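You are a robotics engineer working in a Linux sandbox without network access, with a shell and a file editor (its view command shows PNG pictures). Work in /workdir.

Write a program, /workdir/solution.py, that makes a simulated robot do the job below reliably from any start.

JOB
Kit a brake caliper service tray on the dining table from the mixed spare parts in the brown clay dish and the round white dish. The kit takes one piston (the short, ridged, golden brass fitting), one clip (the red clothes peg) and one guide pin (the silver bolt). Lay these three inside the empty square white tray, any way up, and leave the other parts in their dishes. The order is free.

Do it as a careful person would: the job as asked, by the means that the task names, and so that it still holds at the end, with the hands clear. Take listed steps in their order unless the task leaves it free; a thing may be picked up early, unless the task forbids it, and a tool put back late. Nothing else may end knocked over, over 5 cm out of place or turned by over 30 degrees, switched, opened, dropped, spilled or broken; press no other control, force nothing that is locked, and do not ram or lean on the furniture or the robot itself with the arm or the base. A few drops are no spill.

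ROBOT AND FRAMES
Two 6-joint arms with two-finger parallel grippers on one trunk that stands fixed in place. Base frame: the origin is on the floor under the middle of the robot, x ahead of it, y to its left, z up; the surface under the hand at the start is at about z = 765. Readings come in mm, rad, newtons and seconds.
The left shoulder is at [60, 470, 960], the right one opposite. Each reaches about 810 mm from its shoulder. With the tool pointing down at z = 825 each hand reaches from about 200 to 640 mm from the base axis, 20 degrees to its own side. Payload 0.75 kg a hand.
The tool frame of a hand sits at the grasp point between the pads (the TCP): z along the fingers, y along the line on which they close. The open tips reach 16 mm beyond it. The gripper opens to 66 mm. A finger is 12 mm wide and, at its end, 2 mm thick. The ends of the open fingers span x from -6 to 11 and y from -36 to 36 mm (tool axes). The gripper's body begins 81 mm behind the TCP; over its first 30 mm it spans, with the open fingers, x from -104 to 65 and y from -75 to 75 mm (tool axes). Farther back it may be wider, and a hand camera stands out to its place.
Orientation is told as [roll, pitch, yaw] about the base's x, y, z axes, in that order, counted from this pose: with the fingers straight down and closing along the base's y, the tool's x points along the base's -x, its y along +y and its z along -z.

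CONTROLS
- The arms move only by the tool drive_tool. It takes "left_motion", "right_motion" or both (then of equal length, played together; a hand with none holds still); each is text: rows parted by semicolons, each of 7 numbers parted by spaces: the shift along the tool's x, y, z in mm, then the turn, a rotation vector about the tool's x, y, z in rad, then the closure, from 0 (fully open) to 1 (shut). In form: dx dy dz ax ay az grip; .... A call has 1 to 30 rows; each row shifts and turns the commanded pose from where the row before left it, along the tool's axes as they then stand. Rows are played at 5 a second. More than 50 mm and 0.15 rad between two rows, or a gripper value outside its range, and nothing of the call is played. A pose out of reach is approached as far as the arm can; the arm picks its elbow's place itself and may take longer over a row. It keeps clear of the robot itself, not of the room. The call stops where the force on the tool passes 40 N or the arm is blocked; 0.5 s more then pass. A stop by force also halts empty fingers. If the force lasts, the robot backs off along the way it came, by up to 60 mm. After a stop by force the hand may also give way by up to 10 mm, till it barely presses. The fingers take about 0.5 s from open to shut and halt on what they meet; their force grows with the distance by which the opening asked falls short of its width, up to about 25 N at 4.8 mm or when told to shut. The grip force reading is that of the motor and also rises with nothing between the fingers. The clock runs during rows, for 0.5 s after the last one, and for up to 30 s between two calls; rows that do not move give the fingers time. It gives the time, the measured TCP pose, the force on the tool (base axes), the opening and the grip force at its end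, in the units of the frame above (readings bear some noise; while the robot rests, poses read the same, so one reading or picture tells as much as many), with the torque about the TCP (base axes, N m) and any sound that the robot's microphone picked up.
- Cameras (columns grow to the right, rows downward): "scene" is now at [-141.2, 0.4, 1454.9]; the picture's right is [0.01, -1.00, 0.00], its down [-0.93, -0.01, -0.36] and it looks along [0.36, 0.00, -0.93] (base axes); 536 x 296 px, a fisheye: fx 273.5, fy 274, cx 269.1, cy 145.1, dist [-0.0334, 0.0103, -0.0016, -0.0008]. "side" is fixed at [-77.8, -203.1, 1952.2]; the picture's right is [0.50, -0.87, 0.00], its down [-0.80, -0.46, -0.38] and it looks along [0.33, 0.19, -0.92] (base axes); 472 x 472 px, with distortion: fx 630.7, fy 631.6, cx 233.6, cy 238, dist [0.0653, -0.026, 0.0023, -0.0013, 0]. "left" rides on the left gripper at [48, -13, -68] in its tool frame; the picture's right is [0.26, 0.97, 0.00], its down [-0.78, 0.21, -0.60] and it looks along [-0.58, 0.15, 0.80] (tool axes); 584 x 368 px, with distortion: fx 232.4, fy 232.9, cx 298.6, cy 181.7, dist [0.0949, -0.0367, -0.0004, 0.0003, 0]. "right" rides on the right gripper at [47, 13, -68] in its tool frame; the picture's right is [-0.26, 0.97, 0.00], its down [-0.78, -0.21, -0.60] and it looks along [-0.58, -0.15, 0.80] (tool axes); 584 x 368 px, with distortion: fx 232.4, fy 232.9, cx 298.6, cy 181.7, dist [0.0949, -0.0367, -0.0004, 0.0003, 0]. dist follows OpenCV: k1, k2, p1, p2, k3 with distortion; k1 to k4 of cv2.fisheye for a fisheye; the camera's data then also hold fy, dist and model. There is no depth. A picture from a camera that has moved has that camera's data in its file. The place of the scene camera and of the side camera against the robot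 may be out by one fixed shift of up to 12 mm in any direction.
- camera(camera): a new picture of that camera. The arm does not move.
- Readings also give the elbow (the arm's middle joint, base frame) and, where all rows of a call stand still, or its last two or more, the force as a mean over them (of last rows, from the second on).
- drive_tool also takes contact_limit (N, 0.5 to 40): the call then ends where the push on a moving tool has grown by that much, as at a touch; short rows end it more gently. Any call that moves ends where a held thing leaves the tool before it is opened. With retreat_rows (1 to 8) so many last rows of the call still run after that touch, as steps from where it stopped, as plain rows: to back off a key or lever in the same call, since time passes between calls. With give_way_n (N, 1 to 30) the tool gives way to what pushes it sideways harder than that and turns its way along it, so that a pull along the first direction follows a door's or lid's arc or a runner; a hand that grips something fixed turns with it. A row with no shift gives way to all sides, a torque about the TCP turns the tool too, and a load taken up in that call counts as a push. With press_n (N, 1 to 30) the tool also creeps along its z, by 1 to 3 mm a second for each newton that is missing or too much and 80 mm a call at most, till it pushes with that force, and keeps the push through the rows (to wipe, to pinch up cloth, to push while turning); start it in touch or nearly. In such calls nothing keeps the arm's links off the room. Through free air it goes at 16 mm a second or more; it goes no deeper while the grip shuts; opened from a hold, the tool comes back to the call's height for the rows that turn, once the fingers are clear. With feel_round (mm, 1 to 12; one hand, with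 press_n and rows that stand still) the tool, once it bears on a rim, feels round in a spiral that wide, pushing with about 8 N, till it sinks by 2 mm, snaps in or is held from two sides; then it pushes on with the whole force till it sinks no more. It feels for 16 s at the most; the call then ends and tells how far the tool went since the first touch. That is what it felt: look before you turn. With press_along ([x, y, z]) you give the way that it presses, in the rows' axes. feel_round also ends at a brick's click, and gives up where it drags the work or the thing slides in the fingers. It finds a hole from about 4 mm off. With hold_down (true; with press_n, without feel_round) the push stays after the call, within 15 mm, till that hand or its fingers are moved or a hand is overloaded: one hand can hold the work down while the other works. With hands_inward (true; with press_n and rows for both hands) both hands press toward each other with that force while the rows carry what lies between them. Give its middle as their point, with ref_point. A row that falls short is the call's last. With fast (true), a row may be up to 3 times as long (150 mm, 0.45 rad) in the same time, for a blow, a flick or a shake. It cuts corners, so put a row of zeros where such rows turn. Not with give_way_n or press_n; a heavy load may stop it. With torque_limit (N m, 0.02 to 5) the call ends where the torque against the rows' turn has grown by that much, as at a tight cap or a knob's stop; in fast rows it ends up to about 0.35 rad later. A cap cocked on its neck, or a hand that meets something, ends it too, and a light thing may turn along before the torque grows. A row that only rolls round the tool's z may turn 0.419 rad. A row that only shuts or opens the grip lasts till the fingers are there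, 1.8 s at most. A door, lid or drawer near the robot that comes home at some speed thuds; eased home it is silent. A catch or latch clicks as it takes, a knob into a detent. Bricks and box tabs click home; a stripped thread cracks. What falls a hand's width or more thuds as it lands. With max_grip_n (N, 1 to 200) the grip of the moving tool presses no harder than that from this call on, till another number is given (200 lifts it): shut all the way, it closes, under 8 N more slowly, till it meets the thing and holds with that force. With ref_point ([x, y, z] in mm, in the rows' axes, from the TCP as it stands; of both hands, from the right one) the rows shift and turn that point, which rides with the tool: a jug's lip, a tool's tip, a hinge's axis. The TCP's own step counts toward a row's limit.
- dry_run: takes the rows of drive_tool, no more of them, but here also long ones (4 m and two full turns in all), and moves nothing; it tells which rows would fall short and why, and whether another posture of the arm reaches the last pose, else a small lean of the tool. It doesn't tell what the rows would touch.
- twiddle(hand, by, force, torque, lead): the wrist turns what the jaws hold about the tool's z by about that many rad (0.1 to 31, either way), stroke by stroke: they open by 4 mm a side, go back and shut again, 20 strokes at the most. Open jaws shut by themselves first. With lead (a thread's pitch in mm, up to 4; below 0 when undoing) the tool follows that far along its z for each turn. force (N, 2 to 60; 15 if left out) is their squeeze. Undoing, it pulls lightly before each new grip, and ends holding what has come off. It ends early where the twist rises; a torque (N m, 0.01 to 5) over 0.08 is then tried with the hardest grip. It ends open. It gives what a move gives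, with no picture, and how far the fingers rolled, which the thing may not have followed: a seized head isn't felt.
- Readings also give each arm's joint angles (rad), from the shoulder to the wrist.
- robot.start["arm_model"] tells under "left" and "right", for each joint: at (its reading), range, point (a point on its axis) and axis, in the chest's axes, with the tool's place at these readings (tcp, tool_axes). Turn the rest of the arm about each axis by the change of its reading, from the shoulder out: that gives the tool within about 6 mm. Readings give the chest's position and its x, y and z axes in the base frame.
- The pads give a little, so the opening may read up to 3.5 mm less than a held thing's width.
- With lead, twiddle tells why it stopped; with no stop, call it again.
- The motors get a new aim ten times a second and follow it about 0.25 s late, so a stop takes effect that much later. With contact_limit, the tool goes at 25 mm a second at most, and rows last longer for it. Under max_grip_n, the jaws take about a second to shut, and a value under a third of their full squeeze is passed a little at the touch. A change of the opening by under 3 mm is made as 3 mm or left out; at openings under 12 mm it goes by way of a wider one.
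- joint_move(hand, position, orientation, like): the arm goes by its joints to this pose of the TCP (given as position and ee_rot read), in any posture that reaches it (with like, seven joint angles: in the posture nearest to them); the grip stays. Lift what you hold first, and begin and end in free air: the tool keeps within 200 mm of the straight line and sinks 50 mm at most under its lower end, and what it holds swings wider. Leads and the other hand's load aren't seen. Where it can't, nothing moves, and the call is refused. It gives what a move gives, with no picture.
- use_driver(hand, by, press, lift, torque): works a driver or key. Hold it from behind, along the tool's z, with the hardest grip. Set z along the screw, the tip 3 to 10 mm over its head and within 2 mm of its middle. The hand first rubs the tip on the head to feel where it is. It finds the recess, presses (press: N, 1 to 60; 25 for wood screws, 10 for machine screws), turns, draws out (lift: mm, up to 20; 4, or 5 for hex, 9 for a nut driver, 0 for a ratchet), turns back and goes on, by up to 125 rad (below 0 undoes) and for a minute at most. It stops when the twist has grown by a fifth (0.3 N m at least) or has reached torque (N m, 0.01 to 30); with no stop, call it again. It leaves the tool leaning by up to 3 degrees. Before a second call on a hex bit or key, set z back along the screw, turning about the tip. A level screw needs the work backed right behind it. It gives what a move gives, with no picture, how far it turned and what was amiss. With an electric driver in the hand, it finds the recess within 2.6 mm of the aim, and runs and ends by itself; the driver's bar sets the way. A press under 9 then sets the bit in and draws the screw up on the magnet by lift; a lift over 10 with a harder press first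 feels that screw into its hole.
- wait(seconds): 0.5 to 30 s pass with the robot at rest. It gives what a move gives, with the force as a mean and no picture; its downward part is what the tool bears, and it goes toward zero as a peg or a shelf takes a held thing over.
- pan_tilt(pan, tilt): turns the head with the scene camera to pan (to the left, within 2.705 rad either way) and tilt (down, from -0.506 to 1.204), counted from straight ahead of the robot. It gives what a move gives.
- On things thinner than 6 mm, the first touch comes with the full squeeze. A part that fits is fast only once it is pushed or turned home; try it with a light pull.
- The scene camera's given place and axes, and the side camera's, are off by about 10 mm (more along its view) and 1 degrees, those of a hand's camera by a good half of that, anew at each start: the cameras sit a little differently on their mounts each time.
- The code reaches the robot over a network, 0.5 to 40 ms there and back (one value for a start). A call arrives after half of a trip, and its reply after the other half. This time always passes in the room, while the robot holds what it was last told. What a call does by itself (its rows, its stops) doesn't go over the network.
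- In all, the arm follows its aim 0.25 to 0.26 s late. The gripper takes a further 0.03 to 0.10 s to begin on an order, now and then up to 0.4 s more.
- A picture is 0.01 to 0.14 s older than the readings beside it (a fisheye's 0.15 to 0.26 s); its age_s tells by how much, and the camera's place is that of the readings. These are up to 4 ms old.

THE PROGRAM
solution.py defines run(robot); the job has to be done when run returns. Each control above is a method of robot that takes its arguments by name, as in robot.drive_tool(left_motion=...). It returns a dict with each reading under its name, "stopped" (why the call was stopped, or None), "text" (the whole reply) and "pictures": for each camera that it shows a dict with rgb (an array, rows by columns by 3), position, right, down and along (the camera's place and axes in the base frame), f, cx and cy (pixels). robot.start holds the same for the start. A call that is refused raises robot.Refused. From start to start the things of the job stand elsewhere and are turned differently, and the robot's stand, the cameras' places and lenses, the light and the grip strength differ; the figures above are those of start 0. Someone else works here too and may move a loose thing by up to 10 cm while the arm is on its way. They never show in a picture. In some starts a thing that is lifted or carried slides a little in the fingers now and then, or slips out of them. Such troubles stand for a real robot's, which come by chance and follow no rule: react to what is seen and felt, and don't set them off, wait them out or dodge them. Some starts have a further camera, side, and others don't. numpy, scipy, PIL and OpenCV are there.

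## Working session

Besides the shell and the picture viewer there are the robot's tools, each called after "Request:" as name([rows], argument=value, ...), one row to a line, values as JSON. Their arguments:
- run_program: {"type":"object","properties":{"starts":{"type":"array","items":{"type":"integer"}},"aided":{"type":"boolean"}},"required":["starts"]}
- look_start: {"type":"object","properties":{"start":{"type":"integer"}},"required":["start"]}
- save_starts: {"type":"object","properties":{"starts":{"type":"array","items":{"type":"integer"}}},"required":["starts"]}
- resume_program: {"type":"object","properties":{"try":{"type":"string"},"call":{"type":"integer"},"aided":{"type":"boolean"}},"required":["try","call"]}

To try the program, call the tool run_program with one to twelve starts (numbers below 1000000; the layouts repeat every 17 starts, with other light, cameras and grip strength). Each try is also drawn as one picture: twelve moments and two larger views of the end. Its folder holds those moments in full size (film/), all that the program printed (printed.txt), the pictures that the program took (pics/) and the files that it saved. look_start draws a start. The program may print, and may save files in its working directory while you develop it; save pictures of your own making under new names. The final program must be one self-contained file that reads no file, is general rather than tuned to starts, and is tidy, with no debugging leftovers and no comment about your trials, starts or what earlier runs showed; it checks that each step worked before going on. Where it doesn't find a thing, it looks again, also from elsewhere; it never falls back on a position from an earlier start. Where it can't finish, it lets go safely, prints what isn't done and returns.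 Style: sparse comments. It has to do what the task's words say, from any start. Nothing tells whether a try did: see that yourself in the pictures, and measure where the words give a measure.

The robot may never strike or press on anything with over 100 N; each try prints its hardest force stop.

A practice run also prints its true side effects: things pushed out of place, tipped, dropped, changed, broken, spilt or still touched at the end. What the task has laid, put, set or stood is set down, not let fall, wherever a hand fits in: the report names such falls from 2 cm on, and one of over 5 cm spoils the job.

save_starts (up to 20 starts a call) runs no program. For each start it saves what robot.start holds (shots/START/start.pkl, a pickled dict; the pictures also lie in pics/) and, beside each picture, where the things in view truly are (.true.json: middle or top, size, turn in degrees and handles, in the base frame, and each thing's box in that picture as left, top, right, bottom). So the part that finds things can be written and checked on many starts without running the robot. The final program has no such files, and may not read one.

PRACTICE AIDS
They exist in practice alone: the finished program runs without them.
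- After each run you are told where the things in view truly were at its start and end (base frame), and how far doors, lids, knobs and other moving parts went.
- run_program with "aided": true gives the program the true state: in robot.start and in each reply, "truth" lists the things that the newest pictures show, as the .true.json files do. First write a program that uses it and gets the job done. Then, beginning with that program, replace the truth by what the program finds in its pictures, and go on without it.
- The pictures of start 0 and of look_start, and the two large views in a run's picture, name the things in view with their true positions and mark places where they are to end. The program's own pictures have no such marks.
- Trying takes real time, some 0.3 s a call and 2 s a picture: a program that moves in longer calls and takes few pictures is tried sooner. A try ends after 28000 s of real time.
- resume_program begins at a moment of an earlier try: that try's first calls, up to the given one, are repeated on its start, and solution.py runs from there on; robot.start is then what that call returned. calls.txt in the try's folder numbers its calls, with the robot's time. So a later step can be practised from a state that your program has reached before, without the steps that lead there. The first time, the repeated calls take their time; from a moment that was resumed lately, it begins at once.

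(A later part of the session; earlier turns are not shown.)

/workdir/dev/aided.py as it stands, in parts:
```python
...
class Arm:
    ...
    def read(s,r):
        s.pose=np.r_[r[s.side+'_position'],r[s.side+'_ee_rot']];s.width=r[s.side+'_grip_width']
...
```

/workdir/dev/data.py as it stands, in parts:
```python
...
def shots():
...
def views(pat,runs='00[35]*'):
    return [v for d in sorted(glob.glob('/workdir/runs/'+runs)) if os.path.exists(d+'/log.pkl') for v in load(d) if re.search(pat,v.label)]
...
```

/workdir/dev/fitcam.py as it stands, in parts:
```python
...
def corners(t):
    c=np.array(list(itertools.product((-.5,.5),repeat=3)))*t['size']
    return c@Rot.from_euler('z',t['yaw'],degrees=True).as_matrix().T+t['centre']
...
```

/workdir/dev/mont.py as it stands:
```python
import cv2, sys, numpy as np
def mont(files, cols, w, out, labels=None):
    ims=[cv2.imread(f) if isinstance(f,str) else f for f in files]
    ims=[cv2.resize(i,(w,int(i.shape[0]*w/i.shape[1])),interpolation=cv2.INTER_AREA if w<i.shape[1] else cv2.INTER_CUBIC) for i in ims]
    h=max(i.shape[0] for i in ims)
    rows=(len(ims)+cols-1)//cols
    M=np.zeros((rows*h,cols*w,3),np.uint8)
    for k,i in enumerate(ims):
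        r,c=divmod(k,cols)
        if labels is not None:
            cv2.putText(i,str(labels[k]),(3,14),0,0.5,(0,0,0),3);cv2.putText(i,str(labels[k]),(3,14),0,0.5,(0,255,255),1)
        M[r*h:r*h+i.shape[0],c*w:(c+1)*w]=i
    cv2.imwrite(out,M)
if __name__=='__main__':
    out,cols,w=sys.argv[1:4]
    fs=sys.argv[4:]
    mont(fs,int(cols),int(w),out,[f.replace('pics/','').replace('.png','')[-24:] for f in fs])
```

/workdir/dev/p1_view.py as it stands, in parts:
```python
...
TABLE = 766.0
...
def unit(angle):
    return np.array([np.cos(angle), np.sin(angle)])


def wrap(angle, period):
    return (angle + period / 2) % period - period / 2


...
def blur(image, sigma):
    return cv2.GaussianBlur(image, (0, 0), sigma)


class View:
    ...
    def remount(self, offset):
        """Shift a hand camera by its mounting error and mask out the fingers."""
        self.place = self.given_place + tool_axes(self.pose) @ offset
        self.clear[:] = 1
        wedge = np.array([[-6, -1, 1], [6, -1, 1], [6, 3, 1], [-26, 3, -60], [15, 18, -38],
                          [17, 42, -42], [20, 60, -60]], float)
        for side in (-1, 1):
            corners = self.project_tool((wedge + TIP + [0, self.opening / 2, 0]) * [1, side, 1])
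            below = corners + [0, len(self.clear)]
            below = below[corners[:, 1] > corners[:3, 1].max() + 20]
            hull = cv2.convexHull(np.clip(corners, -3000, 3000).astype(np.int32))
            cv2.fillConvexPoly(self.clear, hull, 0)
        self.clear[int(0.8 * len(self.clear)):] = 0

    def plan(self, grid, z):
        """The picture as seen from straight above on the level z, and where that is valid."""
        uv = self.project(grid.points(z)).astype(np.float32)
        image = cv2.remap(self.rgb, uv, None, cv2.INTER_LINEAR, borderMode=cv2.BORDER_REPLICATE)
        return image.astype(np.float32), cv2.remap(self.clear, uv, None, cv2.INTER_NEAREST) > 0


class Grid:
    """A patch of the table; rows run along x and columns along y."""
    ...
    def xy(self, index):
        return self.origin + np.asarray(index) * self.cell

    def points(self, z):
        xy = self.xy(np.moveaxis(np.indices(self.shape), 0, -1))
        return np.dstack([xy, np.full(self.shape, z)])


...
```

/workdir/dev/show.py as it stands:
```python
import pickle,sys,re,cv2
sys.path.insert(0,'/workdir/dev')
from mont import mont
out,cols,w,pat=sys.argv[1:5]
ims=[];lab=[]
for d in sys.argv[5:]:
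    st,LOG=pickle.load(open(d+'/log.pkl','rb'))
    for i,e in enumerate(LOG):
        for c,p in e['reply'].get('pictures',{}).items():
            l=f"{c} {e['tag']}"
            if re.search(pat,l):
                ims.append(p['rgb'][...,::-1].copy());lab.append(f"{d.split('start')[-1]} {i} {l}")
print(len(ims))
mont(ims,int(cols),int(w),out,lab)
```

View /workdir/start0/pics/000_scene.png

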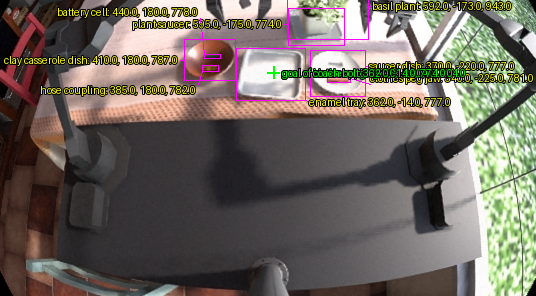

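```bash
cd /workdir; python dev/show.py dev/m.png 4 480 '^scene scene' runs/00[35]*; python dev/show.py dev/m2.png 5 390 ' 240$' runs/00[35]*
```

```text
21
49
```

View /workdir/dev/m.png

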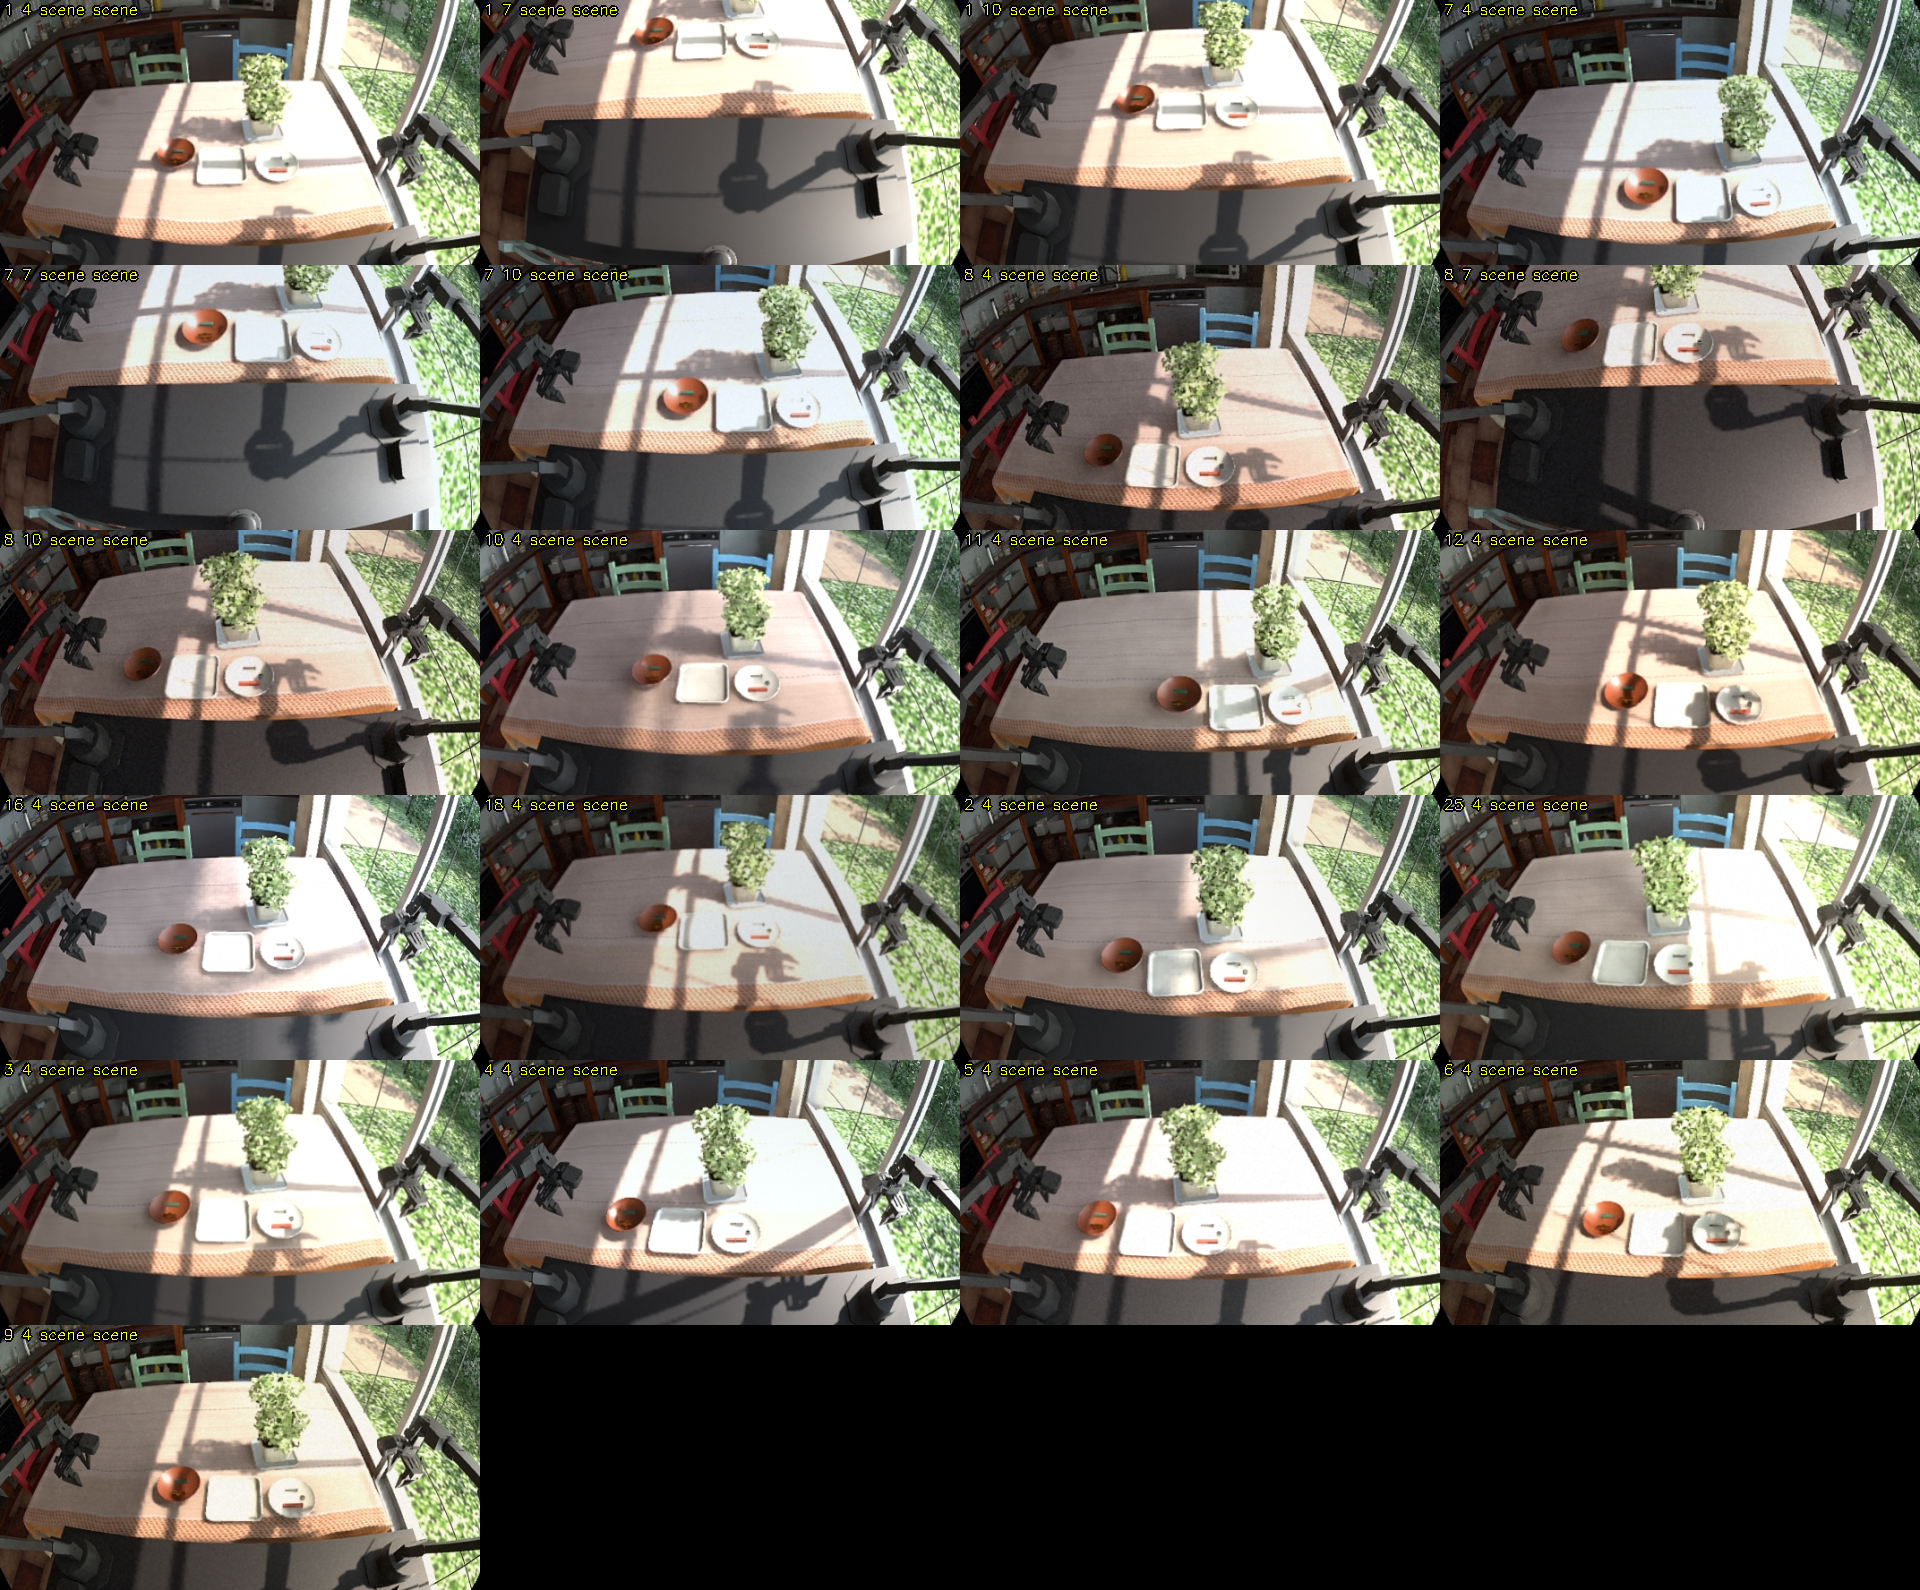

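View /workdir/dev/m2.png

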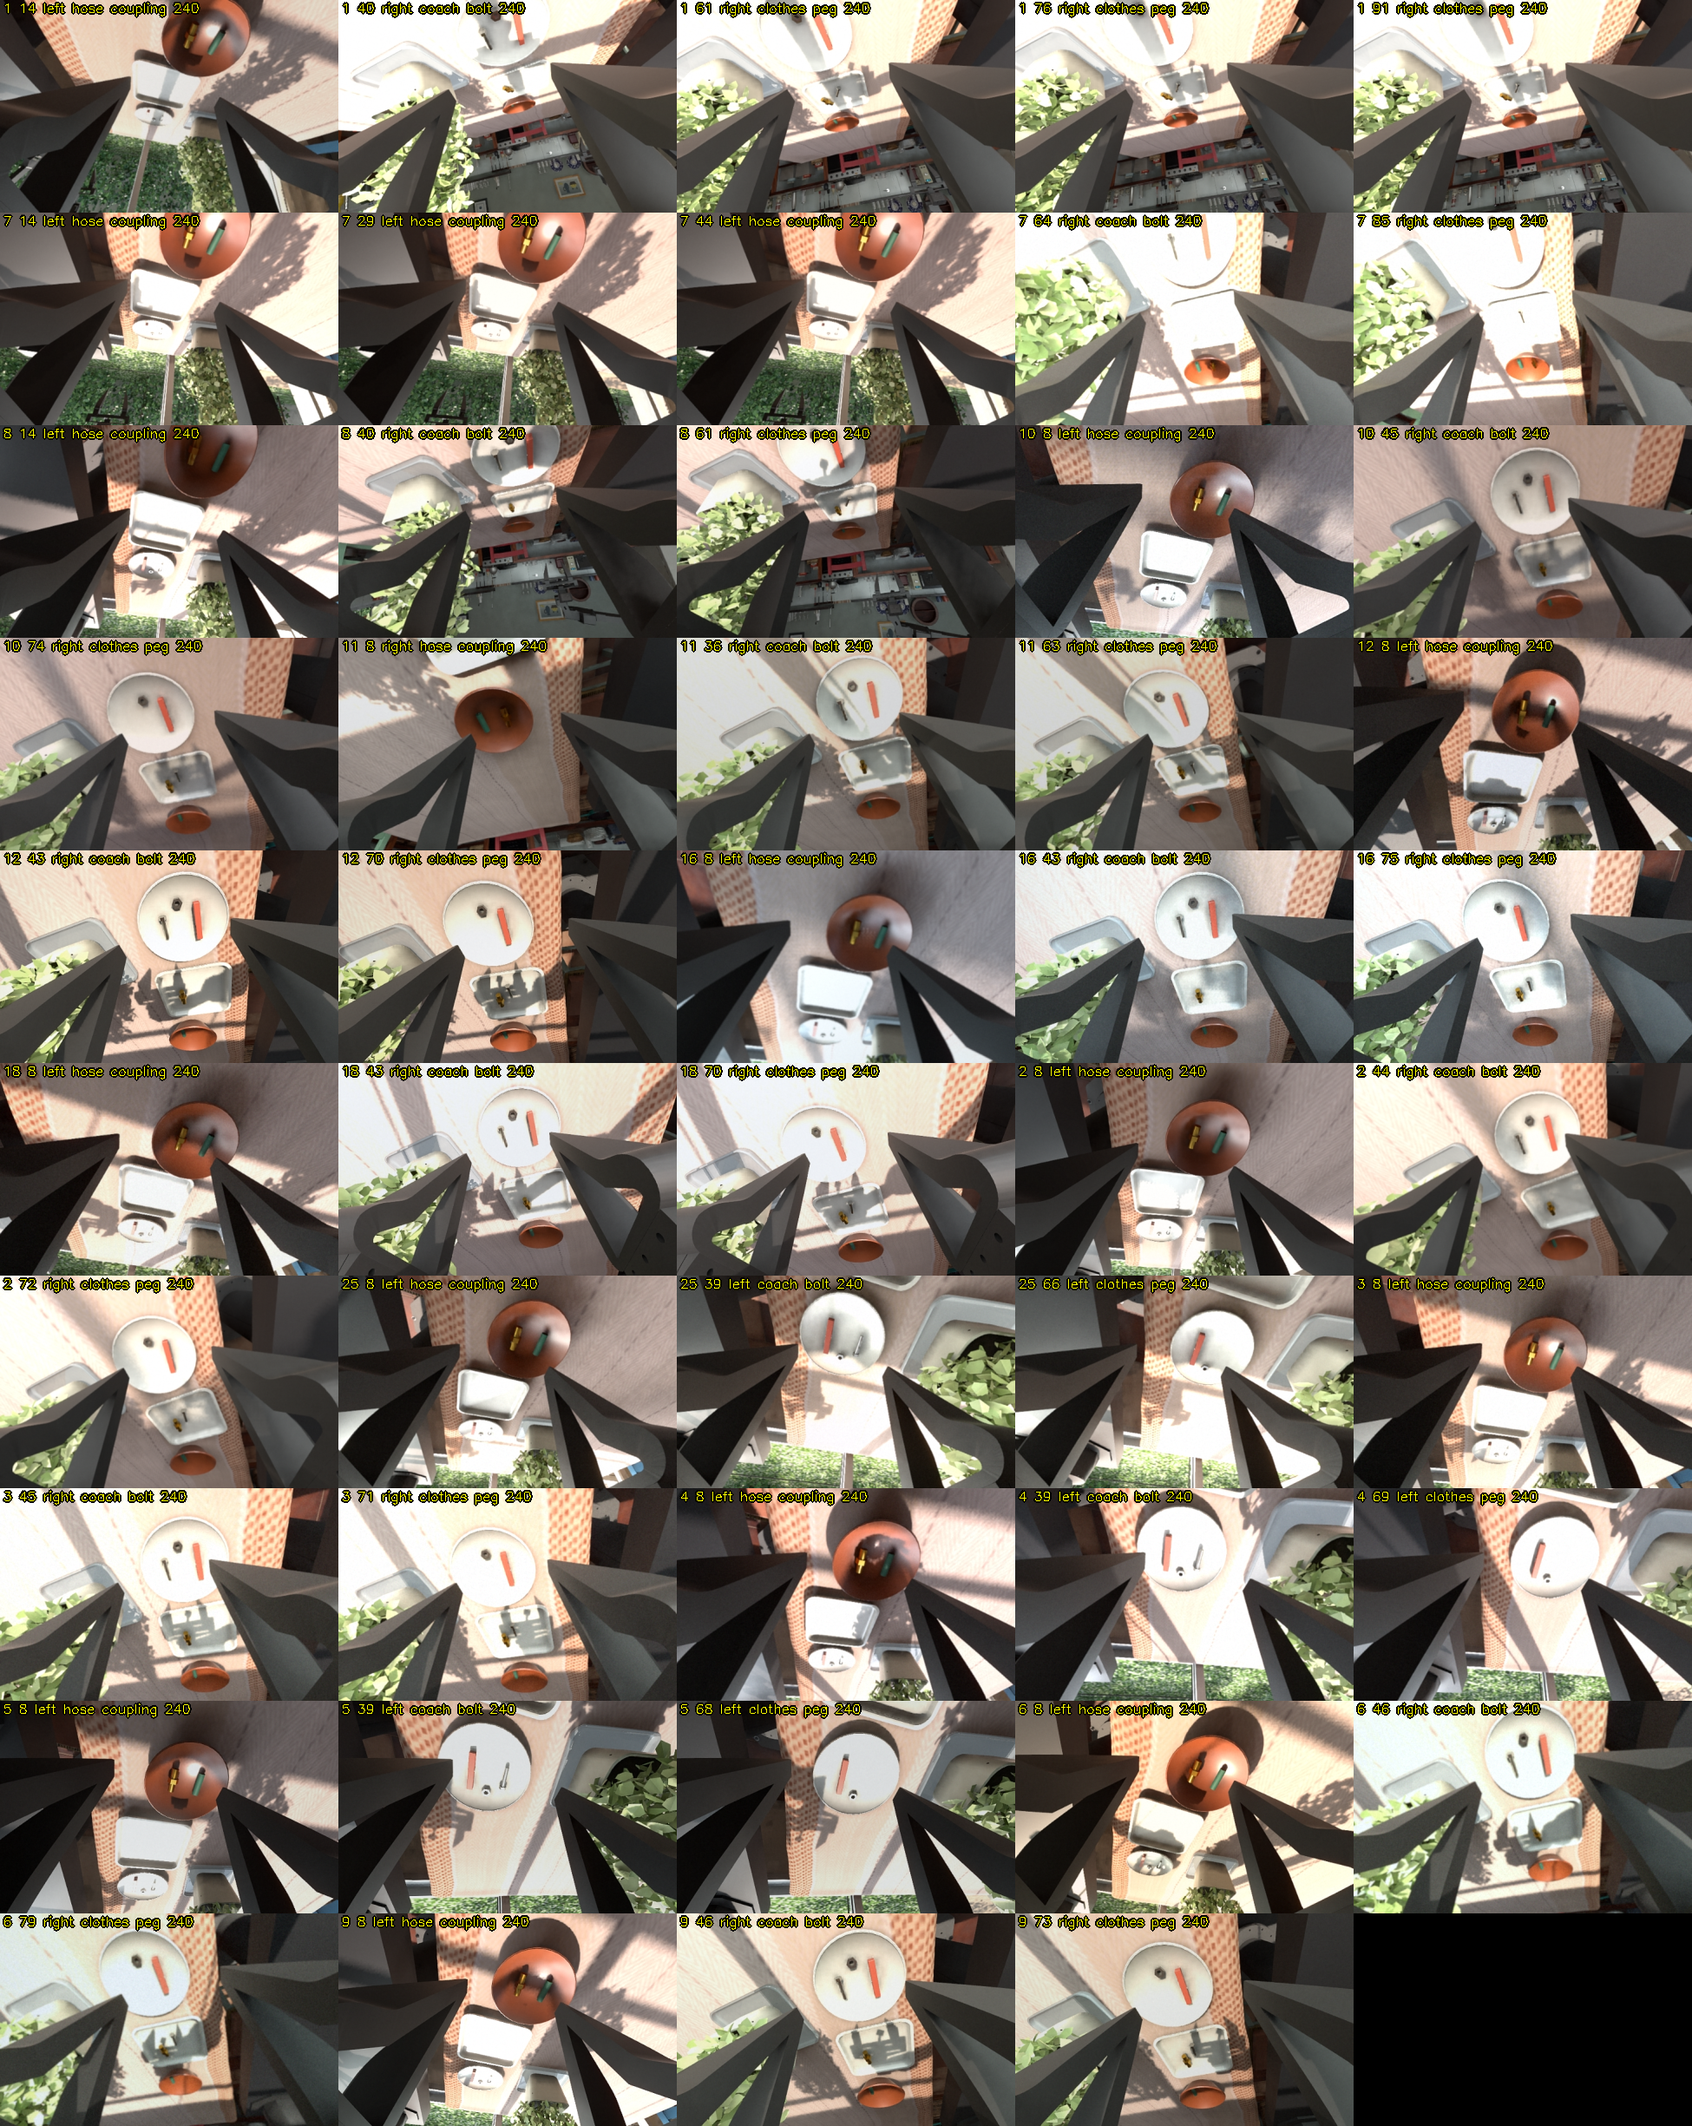

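```bash
cd /workdir/dev; python - <<'E'
s=open('p1_view.py').read()
s=s.replace("""            below = corners + [0, len(self.clear)]
            below = below[corners[:, 1] > corners[:3, 1].max() + 20]
""","")
open('p1_view.py','w').write(s)
E
cat > p2_a_vessels.py <<'E'


@dataclass(frozen=True)
class Vessel:
    name: str
    half: float
    corner: float
    rim: float
    white: bool

    def outside(self, offsets, turn):
        """Signed distance from the rim."""
        local = np.stack([offsets @ unit(turn), offsets @ unit(turn + np.pi / 2)], -1)
        q = np.abs(local) - (self.half - self.corner)
        return np.linalg.norm(np.maximum(q, 0), axis=-1) + np.minimum(q.max(-1), 0) - self.corner


@dataclass
class Sighting:
    xy: np.ndarray
    turn: float
    score: float


CLAY_DISH = Vessel("clay dish", 80, 80, TABLE + 42, False)
WHITE_DISH = Vessel("white dish", 84, 84, TABLE + 20, True)
TRAY = Vessel("tray", 88, 25, TABLE + 19, True)


def correlate(image, kernel):
    return cv2.filter2D(image.astype(np.float32), -1, kernel.astype(np.float32),
                        borderType=cv2.BORDER_CONSTANT)


def edge_field(image, faint):
    """Edge directions as complex numbers of doubled angle; clear edges have length 1."""
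    along_x, along_y = np.gradient(blur(np.log(image + 20), 0.7), axis=(0, 1))
    doubled = ((along_x + 1j * along_y) ** 2).mean(2)
    energy = blur(np.abs(doubled), 0.8)
    return (blur(doubled.real, 0.8) + 1j * blur(doubled.imag, 0.8)) / (energy + faint**2)


def vessel_scores(view, vessel, grid, turns):
    image, valid = view.plan(grid, vessel.rim)
    valid = ndimage.binary_erosion(valid, iterations=2)
    edges = edge_field(image, FAINT) * valid
    red, green, blue = np.moveaxis(np.log(blur(image, 1) + 8), 2, 0)
    if vessel.white:
        wrong = np.clip((np.maximum(red, green) - blue - 0.17) / 0.15, 0, 1)
    else:
        wrong = np.clip((0.55 - (red - green)) / 0.25, 0, 1)
    wrong = np.maximum(wrong, image.max(2) < (75 if vessel.white else 0)) * valid
    offsets = Grid([0, 0], 1.45 * vessel.half, grid.cell).points(0)[..., :2]
    scores = []
    for turn in turns:
        outside = vessel.outside(offsets, turn)
        rim = np.exp(-0.5 * (outside / 2.5) ** 2)
        rim /= rim.sum()
        normal = np.exp(2j * np.arctan2(*np.gradient(outside)[::-1]))
        inside = (outside < -8) / np.sum(outside < -8)
        match = correlate(edges.real, rim * normal.real) + correlate(edges.imag, rim * normal.imag)
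        scores.append(match / np.maximum(correlate(valid, rim), 0.7)
                      - 0.6 * correlate(wrong, inside) / np.maximum(correlate(valid, inside), 0.1))
    return np.array(scores)

FAINT = 0.02

def find_vessel(view, vessel, middle, half):
    grid = Grid(middle, np.add(half, 1.3 * vessel.half), 2.5)
    turns = np.radians(np.arange(-45, 45, 3)) if vessel.corner < vessel.half else [0.0]
    scores = vessel_scores(view, vessel, grid, turns)
    scores[:, np.any(np.abs(grid.points(0)[..., :2] - middle[:2]) > half, axis=2)] = -1
    turn, *index = np.unravel_index(np.argmax(scores), scores.shape)
    return Sighting(grid.xy(index), turns[turn], scores.max())
E
cat > tv.py <<'E'
exec(open('/workdir/dev/data.py').read())
import time
N={'clay casserole dish':CLAY_DISH,'saucer dish':WHITE_DISH,'enamel tray':TRAY}
def ev(v,n,mid,half):
    ves=N[n];t=np.array(v.truth[n]['centre'][:2])
    grid=Grid(mid,np.add(half,1.3*ves.half),2.5)
    turns=np.radians(np.arange(-45,45,3)) if ves.corner<ves.half else [0.]
    S=vessel_scores(v,ves,grid,turns);P=grid.points(0)[...,:2]
    S[:,np.any(np.abs(P-mid)>half,axis=2)]=-1
    s=S.max(0);d=np.linalg.norm(P-t,axis=2)
    i=np.unravel_index(np.argmax(np.where(d<38,s,-9)),s.shape)
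    d2=np.linalg.norm(P-P[i],axis=2)
    j=np.unravel_index(np.argmax(np.where(d2>25,s,-9)),s.shape)
    return s[i],P[i]-t,np.degrees(turns[S[:,i[0],i[1]].argmax()]),s[j],P[j]-t
if __name__=='__main__':
    vs=views('scene scene')+[v for v in shots() if v.cam=='scene'][:0]
    for v in vs:
        o=v.label[:8].ljust(8);t0=time.time()
        for n in N:
            a,e,tu,b,e2=ev(v,n,np.array([480,0]),(220,520))
            o+=f" | {a:.2f} ({e[0]:3.0f},{e[1]:3.0f}) {tu:3.0f} vs {b:.2f} ({e2[0]:4.0f},{e2[1]:4.0f})"+('!' if b>a-.1 else ' ')
        print(o,'%.1f'%(time.time()-t0))
E
python tv.py
```

```text
003_1 4  | 0.51 ( 10, 18)   0 vs 0.10 (  -2,  -5)  | 0.42 (  6,  8)   0 vs 0.40 (  60, 238)! | 0.64 ( -2, 20)   3 vs 0.49 (  22,  18)  1.5
003_1 7  | 0.49 ( 18, 20)   0 vs 0.09 (   6,  -2)  | 0.40 ( 10,  8)   0 vs 0.38 (  66, 238)! | 0.64 (  8, 20)   3 vs 0.50 ( -18,  23)  1.5
003_1 10 | 0.48 ( 13, 20)   0 vs 0.12 (   0,  -2)  | 0.44 (  8,  8)   0 vs 0.40 (  63, 238)! | 0.62 (  2, 20)   3 vs 0.46 (  28,  18)  1.5
003_7 4  | 0.51 ( 10, -4)   0 vs 0.13 ( -20,  26)  | 0.57 (  8, -7)   0 vs 0.38 ( 258, 620)  | 0.66 (  2,  0)   3 vs 0.52 (  28,   3)  1.5
003_7 7  | 0.52 ( 10,  0)   0 vs 0.15 ( -22,  28)  | 0.48 (  8, -4)   0 vs 0.36 (  -5, 210)  | 0.65 (  2,  6)   0 vs 0.46 (  28,   3)  1.4
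003_7 10 | 0.54 ( 10, -2)   0 vs 0.14 ( -22,  26)  | 0.52 (  8, -7)   0 vs 0.39 ( 260, 623)  | 0.64 (  2,  3)   0 vs 0.49 (  28,   0)  1.4
003_8 4  | 0.61 ( -2,-24)   0 vs 0.15 ( -55,-416)  | 0.69 (  0,-16)   0 vs 0.31 (  38,  14)  | 0.70 (  0,-19)   0 vs 0.33 (  -2,  26)  1.4
003_8 7  | 0.64 (-15,-19)   0 vs 0.12 ( -60,-412)  | 0.65 ( -5,-12)   0 vs 0.34 (  30,  21)  | 0.67 (-10,-14)   0 vs 0.37 (  40,-194)  1.4
003_8 10 | 0.63 ( -8,-22)   0 vs 0.12 ( -58,-414)  | 0.63 ( -2,-16)   0 vs 0.35 ( -15, 188)  | 0.67 ( -5,-19)   0 vs 0.35 (  42,-199)  1.9
005_10 4 | 0.64 (-18, 20)   0 vs 0.17 ( -81,-378)  | 0.72 (-24, 18)   0 vs 0.44 ( -36,  40)  | 0.73 (-21, 22)   0 vs 0.52 ( -46,  28)  1.6
005_11 4 | 0.60 (-15,-14)   0 vs 0.04 ( -22, -44)  | 0.52 (-18,-12)   0 vs 0.35 ( -28, 173)  | 0.74 (-15,-12)   0 vs 0.44 (  25, -10)  1.5
005_12 4 | 0.62 ( -2, -6)   0 vs 0.15 (  -8,  18)  | 0.62 ( -5, -9)   0 vs 0.32 ( -18, 216)  | 0.57 ( -8,  4)  -3 vs 0.33 (  18,   1)  1.6
005_16 4 | 0.54 (-20, -8)   0 vs 0.01 ( -23, -35)  | 0.54 (-20,  0)   0 vs 0.41 ( -43,  15)  | 0.84 (-20,  0)   0 vs 0.53 ( -46,   5)  1.6
005_18 4 | 0.62 ( 26, 15)   0 vs 0.15 (  13,  -8)  | 0.41 ( 13,  0)   0 vs 0.43 (  -2, 210)! | 0.56 ( 10, 13)   3 vs 0.43 (  15, -27)  1.5
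005_2 4  | 0.69 ( -2,  4)   0 vs 0.08 (  -5, -21)  | 0.60 (-15,  2)   0 vs 0.38 ( -32, 219)  | 0.71 (-10,  5)   3 vs 0.40 (  14,   8)  1.6
005_25 4 | 0.44 ( 25, 28)   0 vs 0.12 (  28,  54)  | 0.50 ( 20, 26)   0 vs 0.42 (   8, 224)! | 0.63 ( 12, 34)   0 vs 0.63 (  38,  36)! 1.4
005_3 4  | 0.61 ( 14, 22)   0 vs 0.09 ( -12,  25)  | 0.52 ( 11, 10)   0 vs 0.32 ( -12, 220)  | 0.67 (  6, 22)   0 vs 0.47 (  31,  20)  1.3
005_4 4  | 0.70 ( 22, 13)   0 vs 0.08 (  15, -27)  | 0.55 (  8,  0)   0 vs 0.41 ( -10,  20)  | 0.67 (  5, 16)  -3 vs 0.60 (  30,  10)! 2.1
005_5 4  | 0.68 (  8, 18)   0 vs 0.22 ( -15,   5)  | 0.49 ( -2,  2)   0 vs 0.33 (  60, 215)  | 0.68 ( -2, 15)   0 vs 0.49 (  42,-178)  2.5
005_6 4  | 0.66 (  8, -0)   0 vs 0.25 (   2,  24)  | 0.64 (  2, -6)   0 vs 0.29 (  -8, 217)  | 0.58 ( -2,  4)   0 vs 0.33 (  22,   7)  3.0
005_9 4  | 0.63 (  8, 16)   0 vs 0.15 ( -15,  30)  | 0.61 (  5,  8)   0 vs 0.38 ( -12, 220)  | 0.67 ( -2, 18)   0 vs 0.51 (  25,  18)  3.0
```

```bash
cd /workdir/dev; cat > tv2.py <<'E'
exec(open('/workdir/dev/tv.py').read().split("if __name__")[0])
pat,n=sys.argv[1:3];n=[k for k in N if n in k][0]
ims=[];lab=[]
for v in views(pat,sys.argv[3] if len(sys.argv)>3 else '00[35]*'):
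    t=np.array(v.truth[n]['centre'][:2])
    a,e,tu,b,e2=ev(v,n,t,110)
    print(v.label.ljust(36),f"{a:.2f} ({e[0]:3.0f},{e[1]:3.0f}) {tu:3.0f}/{wrap(v.truth[n].get('yaw',0),90):.0f} vs {b:.2f} ({e2[0]:4.0f},{e2[1]:4.0f})"+('!' if b>a-.1 else ' '))
    g=Grid(t,150,1);im=bgr(*v.plan(g,N[n].rim))
    o=N[n].outside(g.points(0)[...,:2]-t-e,np.radians(tu));m=(np.abs(o)<.6)&(np.indices(o.shape).sum(0)%8<3);im[m]=(255,0,0)
    ims.append(im[::-1,::-1].copy());lab.append(v.label[4:18]+' %.2f'%a)
mont(ims[:42],7,280,'m.png',lab)
E
python tv2.py 'survey tray' tray
```

```text
003_1 12 left survey tray            0.70 (  8,  5)   0/2 vs 0.56 (   8,  32) 
003_1 38 right survey tray           0.45 ( -2,  5)   3/3 vs 0.35 (  22,  10)!
003_7 12 left survey tray            0.73 (  2, 18)  -3/0 vs 0.58 (   5,  45) 
003_7 62 right survey tray           0.52 (-10, 15)   0/0 vs 0.35 ( -50,   5) 
003_8 12 left survey tray            0.56 ( 20, 18)  -6/0 vs 0.43 (  22,  42) 
003_8 38 right survey tray           0.60 ( -2,  2)  -3/0 vs 0.33 (  -2,  32) 
005_10 6 left survey tray            0.86 (  5, -2)   0/0 vs 0.76 (   2,  22) 
005_10 43 right survey tray          0.82 (  5, 12)   0/1 vs 0.49 (   2, -12) 
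005_11 6 right survey tray           0.68 ( 10, -5)   3/0 vs 0.42 (  62,  -2) 
005_12 6 left survey tray            0.78 (-22,  0)   0/0 vs 0.61 ( -25,  25) 
005_12 41 right survey tray          0.74 (  8, 15)  -3/0 vs 0.44 (   5, -10) 
005_16 6 left survey tray            0.81 ( -5,  5)   0/0 vs 0.67 (   8, -18) 
005_16 41 right survey tray          0.84 ( -5,  2)  -3/0 vs 0.45 ( -48,   5) 
005_18 6 left survey tray            0.78 (  5,  8)   0/3 vs 0.57 (   8,  32) 
005_18 41 right survey tray          0.60 (  5, 12)   6/3 vs 0.36 ( -20,  10) 
005_2 6 left survey tray             0.88 ( -2, 18)   6/6 vs 0.64 (  -5,  42) 
005_2 42 right survey tray           0.79 ( -8, 28)   9/6 vs 0.53 ( -12,   2) 
005_25 6 left survey tray            0.90 (  8, 25)   0/0 vs 0.67 (  10,  50) 
005_3 6 left survey tray             0.79 ( -8,  0)   0/0 vs 0.65 ( -10,  25) 
005_3 43 right survey tray           0.75 ( -5, 25)   0/1 vs 0.48 ( -30,  22) 
005_4 6 left survey tray             0.87 (  0, 10)   3/0 vs 0.65 (  -2,  35) 
005_5 6 left survey tray             0.74 (-22,-20)   3/0 vs 0.64 ( -25,   5) 
005_6 6 left survey tray             0.71 (  5,  2)  -6/0 vs 0.56 (   8,  28) 
005_6 44 right survey tray           0.70 ( 12,-20)   0/-1 vs 0.42 (  38, -18) 
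005_9 6 left survey tray             0.74 (  5, 10)  -3/0 vs 0.58 (   2,  35) 
005_9 44 right survey tray           0.72 (  5,  8)   0/0 vs 0.39 ( -20,   5) 
```

View /workdir/dev/m.png

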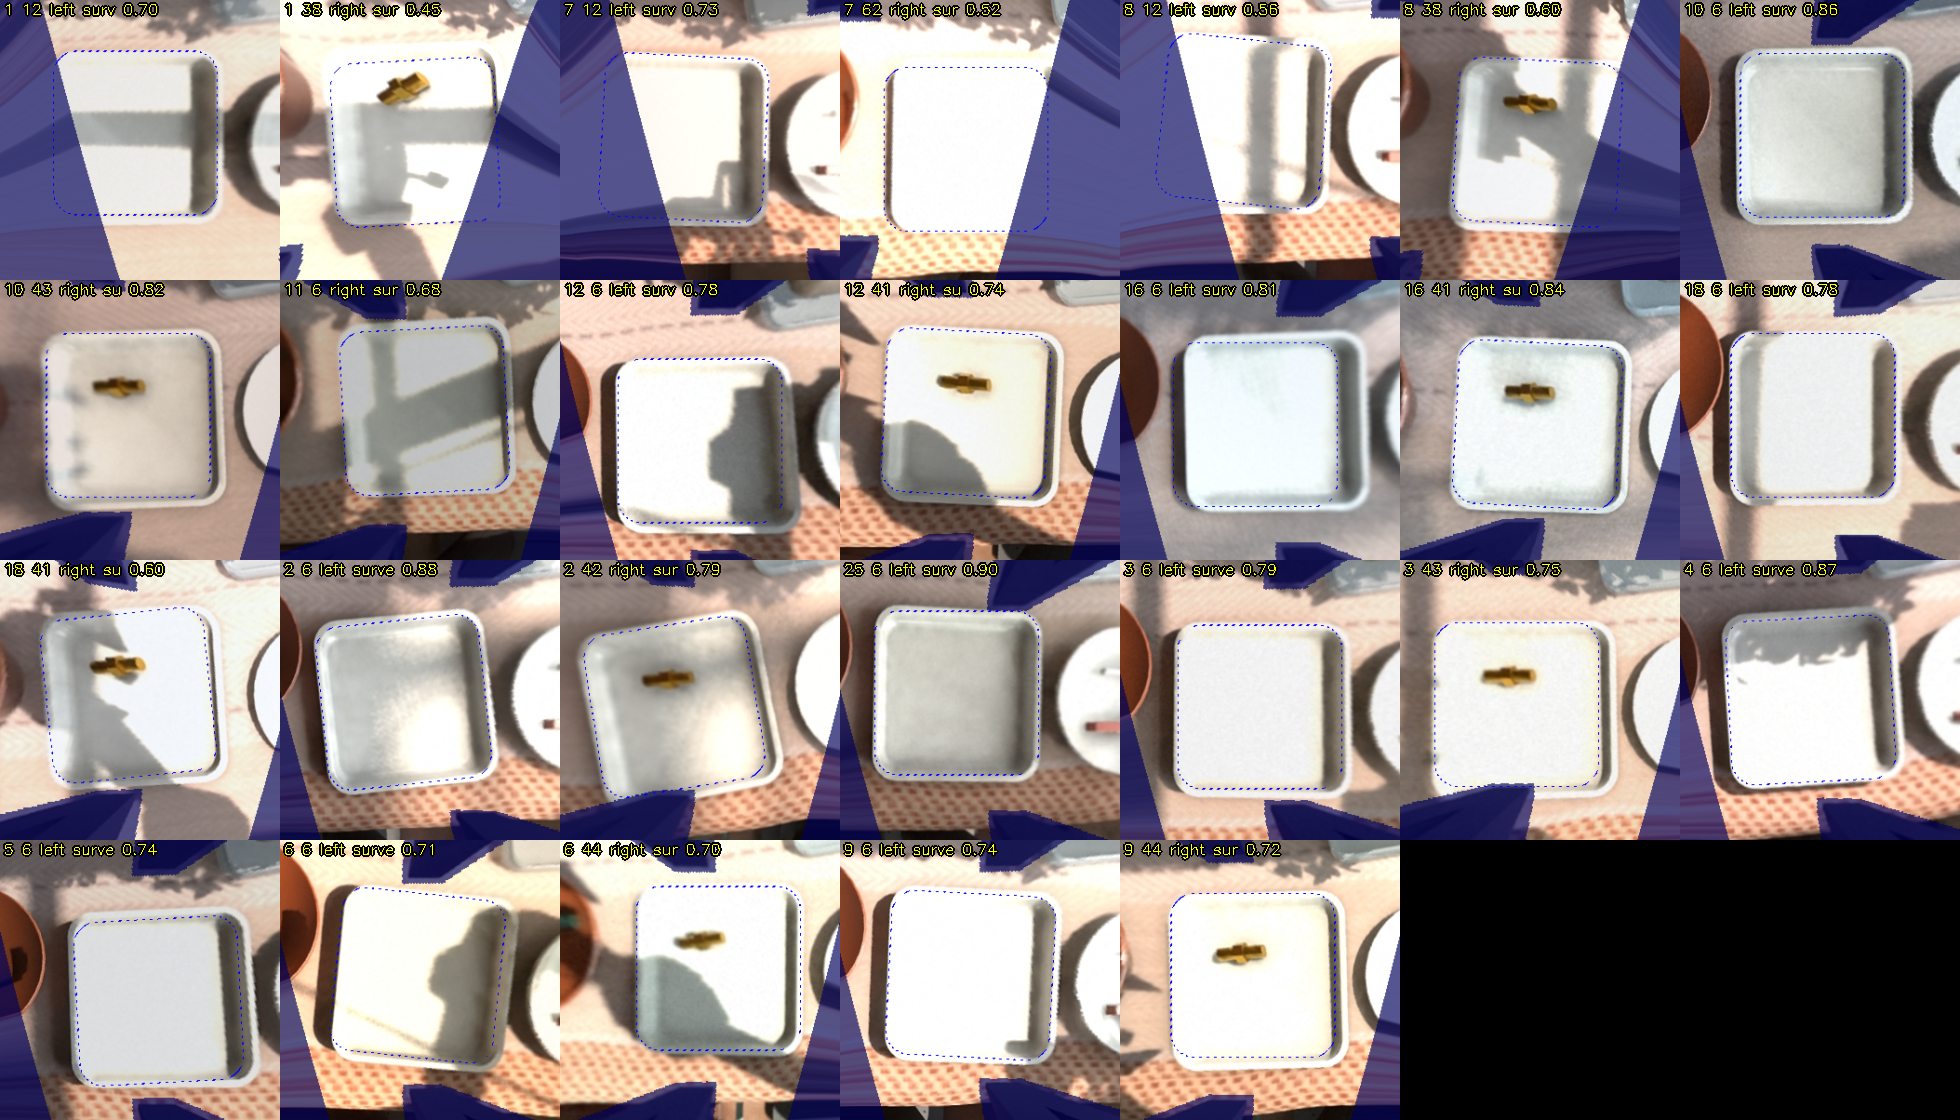

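```bash
cd /workdir/dev; python - <<'E'
s=open('p2_a_vessels.py').read()
a=s.index('def vessel_scores');b=s.index('FAINT = ')
s=s[:a]+'''def vessel_scores(view, vessel, grid, turns):
    image, valid = view.plan(grid, vessel.rim)
    valid = ndimage.binary_erosion(valid, iterations=2)
    edges = edge_field(image, FAINT) * valid
    red, green, blue = np.moveaxis(np.log(blur(image, 1) + 8), 2, 0)
    if vessel.white:
        wrong = np.clip((np.maximum(red, green) - blue - 0.17) / 0.15, 0, 1)
    else:
        wrong = np.clip((0.55 - (red - green)) / 0.25, 0, 1)
    wrong = np.maximum(wrong, image.max(2) < (75 if vessel.white else 0)) * valid
    pink = np.clip(red - green, -0.03, 0.15)
    offsets = Grid([0, 0], 1.5 * vessel.half, grid.cell).points(0)[..., :2]
    def mean(values, weights, least=0.1):
        weights = weights / weights.sum()
        return correlate(values * valid, weights) / np.maximum(correlate(valid, weights), least)
    scores = []
    for turn in turns:
        outside = vessel.outside(offsets, turn)
        rim = np.exp(-0.5 * ((outside + RIMO) / RIMW) ** 2)
        rim /= rim.sum()
        normal = np.exp(2j * np.arctan2(*np.gradient(outside)[::-1]))
        match = correlate(edges.real, rim * normal.real) + correlate(edges.imag, rim * normal.imag)
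        score = match / np.maximum(correlate(valid, rim), 0.7) - 0.6 * mean(wrong, outside < -8)
        if vessel.white:
            score += PINK * (mean(pink, np.abs(outside - 8) < 7) - mean(pink, np.abs(outside + 8) < 7))
        scores.append(score)
    return np.array(scores)

RIMO, RIMW, PINK = 3, 3.5, 2.5
'''+s[b:]
s=s.replace('"tray", 88, 25','"tray", 95, 30').replace('84, 84','87, 87').replace('80, 80','83, 83')
open('p2_a_vessels.py','w').write(s)
E
python tv.py; python tv2.py 'survey tray' tray
```

```text
003_1 4  | 0.49 (  8, 20)   0 vs 0.08 (  -4,  -2)  | 0.51 (  6, 10)   0 vs 0.44 (  58, 238)! | 0.80 (  5, 16)   3 vs 0.48 (  30,  18)  2.6
003_1 7  | 0.48 ( 18, 20)   0 vs 0.07 (   6,  -2)  | 0.48 ( 10,  8)   0 vs 0.43 (  63, 238)! | 0.74 ( 12, 16)   3 vs 0.49 (  50,  28)  2.6
003_1 10 | 0.47 ( 13, 20)   0 vs 0.09 (   0,  -2)  | 0.52 (  8,  8)   0 vs 0.45 (  60, 238)! | 0.77 ( 10, 16)   3 vs 0.49 ( -15,  18)  3.0
003_7 4  | 0.49 ( 10, -4)   0 vs 0.11 ( -18,  23)  | 0.68 (  8, -7)   0 vs 0.48 (  -5, 206)  | 0.89 (  8, -4)   0 vs 0.60 (   5,  20)  3.7
003_7 7  | 0.49 ( 10,  0)   0 vs 0.12 ( -22,  28)  | 0.59 (  8, -7)   0 vs 0.48 (  -5, 210)  | 0.84 (  8, -2)   0 vs 0.56 (   5,  23)  3.8
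003_7 10 | 0.51 ( 10, -2)   0 vs 0.12 ( -20,  26)  | 0.63 (  8, -7)   0 vs 0.49 (  -5, 206)  | 0.88 (  8, -4)   0 vs 0.57 (   5,  20)  3.0
003_8 4  | 0.57 ( -2,-24)   0 vs 0.12 ( -55,-416)  | 0.88 (  0,-16)   0 vs 0.40 ( -12, 191)  | 0.95 (  0,-19)   0 vs 0.44 (   2,  26)  2.6
003_8 7  | 0.60 (-15,-19)   0 vs 0.08 ( -62,-412)  | 0.81 ( -5,-12)   0 vs 0.40 ( -20, 194)  | 0.88 ( -8,-14)   0 vs 0.40 (  -5,  31)  2.9
003_8 10 | 0.58 ( -8,-22)   0 vs 0.08 ( -58,-414)  | 0.81 ( -2,-16)   0 vs 0.43 ( -12, 188)  | 0.90 ( -2,-19)   0 vs 0.42 (   0,  28)  3.8
005_10 4 | 0.61 (-18, 20)   0 vs 0.14 ( -81,-378)  | 0.90 (-24, 18)   0 vs 0.48 ( -38, 230)  | 1.09 (-21, 20)   0 vs 0.55 ( -24,  45)  3.8
005_11 4 | 0.55 (-15,-14)   0 vs 0.01 ( -22, -42)  | 0.65 (-18,-12)   0 vs 0.43 ( -28, 176)  | 1.08 (-15,-12)   0 vs 0.58 ( -18,  13)  2.8
005_12 4 | 0.60 ( -2, -6)   0 vs 0.14 (  -8,  18)  | 0.71 ( -5, -9)   0 vs 0.40 ( -18, 214)  | 0.83 ( -2, -6)   0 vs 0.41 (  25,  -6)  2.7
005_16 4 | 0.48 (-20, -5)   0 vs -0.02 ( -23, -35)  | 0.60 (-20,  0)   0 vs 0.46 ( -33, 205)  | 1.07 (-20, -2)   0 vs 0.59 ( -46,   0)  3.4
005_18 4 | 0.59 ( 26, 15)   0 vs 0.13 (  13,  -8)  | 0.49 ( 16,  0)   0 vs 0.47 (   0, 212)! | 0.64 ( 15,  8)   3 vs 0.44 (  18, -30)  2.9
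005_2 4  | 0.65 ( -2,  4)   0 vs 0.06 (  -5, -21)  | 0.78 (-15,  2)   0 vs 0.49 ( -32, 219)  | 1.12 ( -8,  2)   6 vs 0.67 ( -10,  28)  2.1
005_25 4 | 0.42 ( 25, 28)   0 vs 0.13 (  28,  54)  | 0.63 ( 20, 26)   0 vs 0.48 (   8, 224)  | 0.91 ( 25, 28)   0 vs 0.50 (  28,-189)  2.0
005_3 4  | 0.58 ( 14, 22)   0 vs 0.07 ( -12,  25)  | 0.59 ( 11, 10)   0 vs 0.39 (  -9, 222)  | 0.78 (  8, 18)   3 vs 0.51 (  51,  18)  1.9
005_4 4  | 0.68 ( 22, 13)   0 vs 0.06 (  18, -27)  | 0.65 (  5,  3)   0 vs 0.41 (  -2, 216)  | 0.98 ( 15, 10)  -3 vs 0.58 ( -10,  13)  1.9
005_5 4  | 0.65 (  8, 18)   0 vs 0.20 ( -15,   5)  | 0.59 ( -2,  2)   0 vs 0.40 ( -15, 218)  | 0.83 (  2, 10)   0 vs 0.60 (  28,  12)  2.0
005_6 4  | 0.63 (  5,  2)   0 vs 0.19 (   2,  27)  | 0.80 (  2, -6)   0 vs 0.38 (  -8, 212)  | 0.77 (  2, -0)   0 vs 0.42 (   5,  24)  2.1
005_9 4  | 0.60 (  8, 16)   0 vs 0.12 ( -15,  30)  | 0.76 (  2, 10)   0 vs 0.49 ( -10, 220)  | 0.94 (  8, 13)   0 vs 0.51 (   5,  38)  2.1
003_1 12 left survey tray            0.88 (  2,  5)   0/2 vs 0.73 (   2,  35) 
003_1 38 right survey tray           0.60 (  8,  5)   6/3 vs 0.39 (  32,  10) 
003_7 12 left survey tray            0.88 (  0, 20)   0/0 vs 0.74 (   0,  50) 
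003_7 62 right survey tray           0.67 ( -5,  0)   0/0 vs 0.41 (  22,   0) 
003_8 12 left survey tray            0.73 ( 18, 20)  -3/0 vs 0.64 (  20,  45)!
003_8 38 right survey tray           0.87 ( -5, -2)  -3/0 vs 0.40 (  -2,  32) 
005_10 6 left survey tray            1.19 (  5, -2)   0/0 vs 0.76 (   2,  22) 
005_10 43 right survey tray          1.09 (  0,  8)   3/1 vs 0.50 (   2, -18) 
005_11 6 right survey tray           0.93 ( 12, -8)   3/0 vs 0.46 (  15, -38) 
005_12 6 left survey tray            1.05 (-28, -5)   0/0 vs 0.76 ( -25,  20) 
005_12 41 right survey tray          1.10 (  5, 10)  -3/0 vs 0.47 (   8,  35) 
005_16 6 left survey tray            1.07 ( -2,-12)   0/0 vs 0.78 (  -5,  12) 
005_16 41 right survey tray          1.07 ( -5,  0)  -3/0 vs 0.53 ( -75,   2) 
005_18 6 left survey tray            0.92 (  2,  5)   0/3 vs 0.53 (   5,  30) 
005_18 41 right survey tray          0.82 (  2,  8)   3/3 vs 0.49 (   5, -20) 
005_2 6 left survey tray             1.15 (  0, 15)   6/6 vs 0.72 (  -2,  40) 
005_2 42 right survey tray           1.09 (-10, 22)   9/6 vs 0.58 (  -5,  -2) 
005_25 6 left survey tray            1.14 (  8, 25)   0/0 vs 0.78 (   8,  52) 
005_3 6 left survey tray             1.11 (-10, -2)   0/0 vs 0.74 ( -12,  22) 
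005_3 43 right survey tray           0.98 (-10, 20)   0/1 vs 0.59 ( -35,  22) 
005_4 6 left survey tray             1.17 (  2,  8)   3/0 vs 0.80 (   0,  35) 
005_5 6 left survey tray             1.05 (-20,-22)   3/0 vs 0.77 ( -22,   2) 
005_6 6 left survey tray             0.95 (  2, -5)  -6/0 vs 0.69 (   5,  20) 
005_6 44 right survey tray           0.81 ( 12,-22)   0/-1 vs 0.49 (  15,   2) 
005_9 6 left survey tray             1.01 (  5,  8)  -3/0 vs 0.66 (   8,  32) 
005_9 44 right survey tray           1.07 (  0,  2)   3/0 vs 0.48 (  25,   5) 
```

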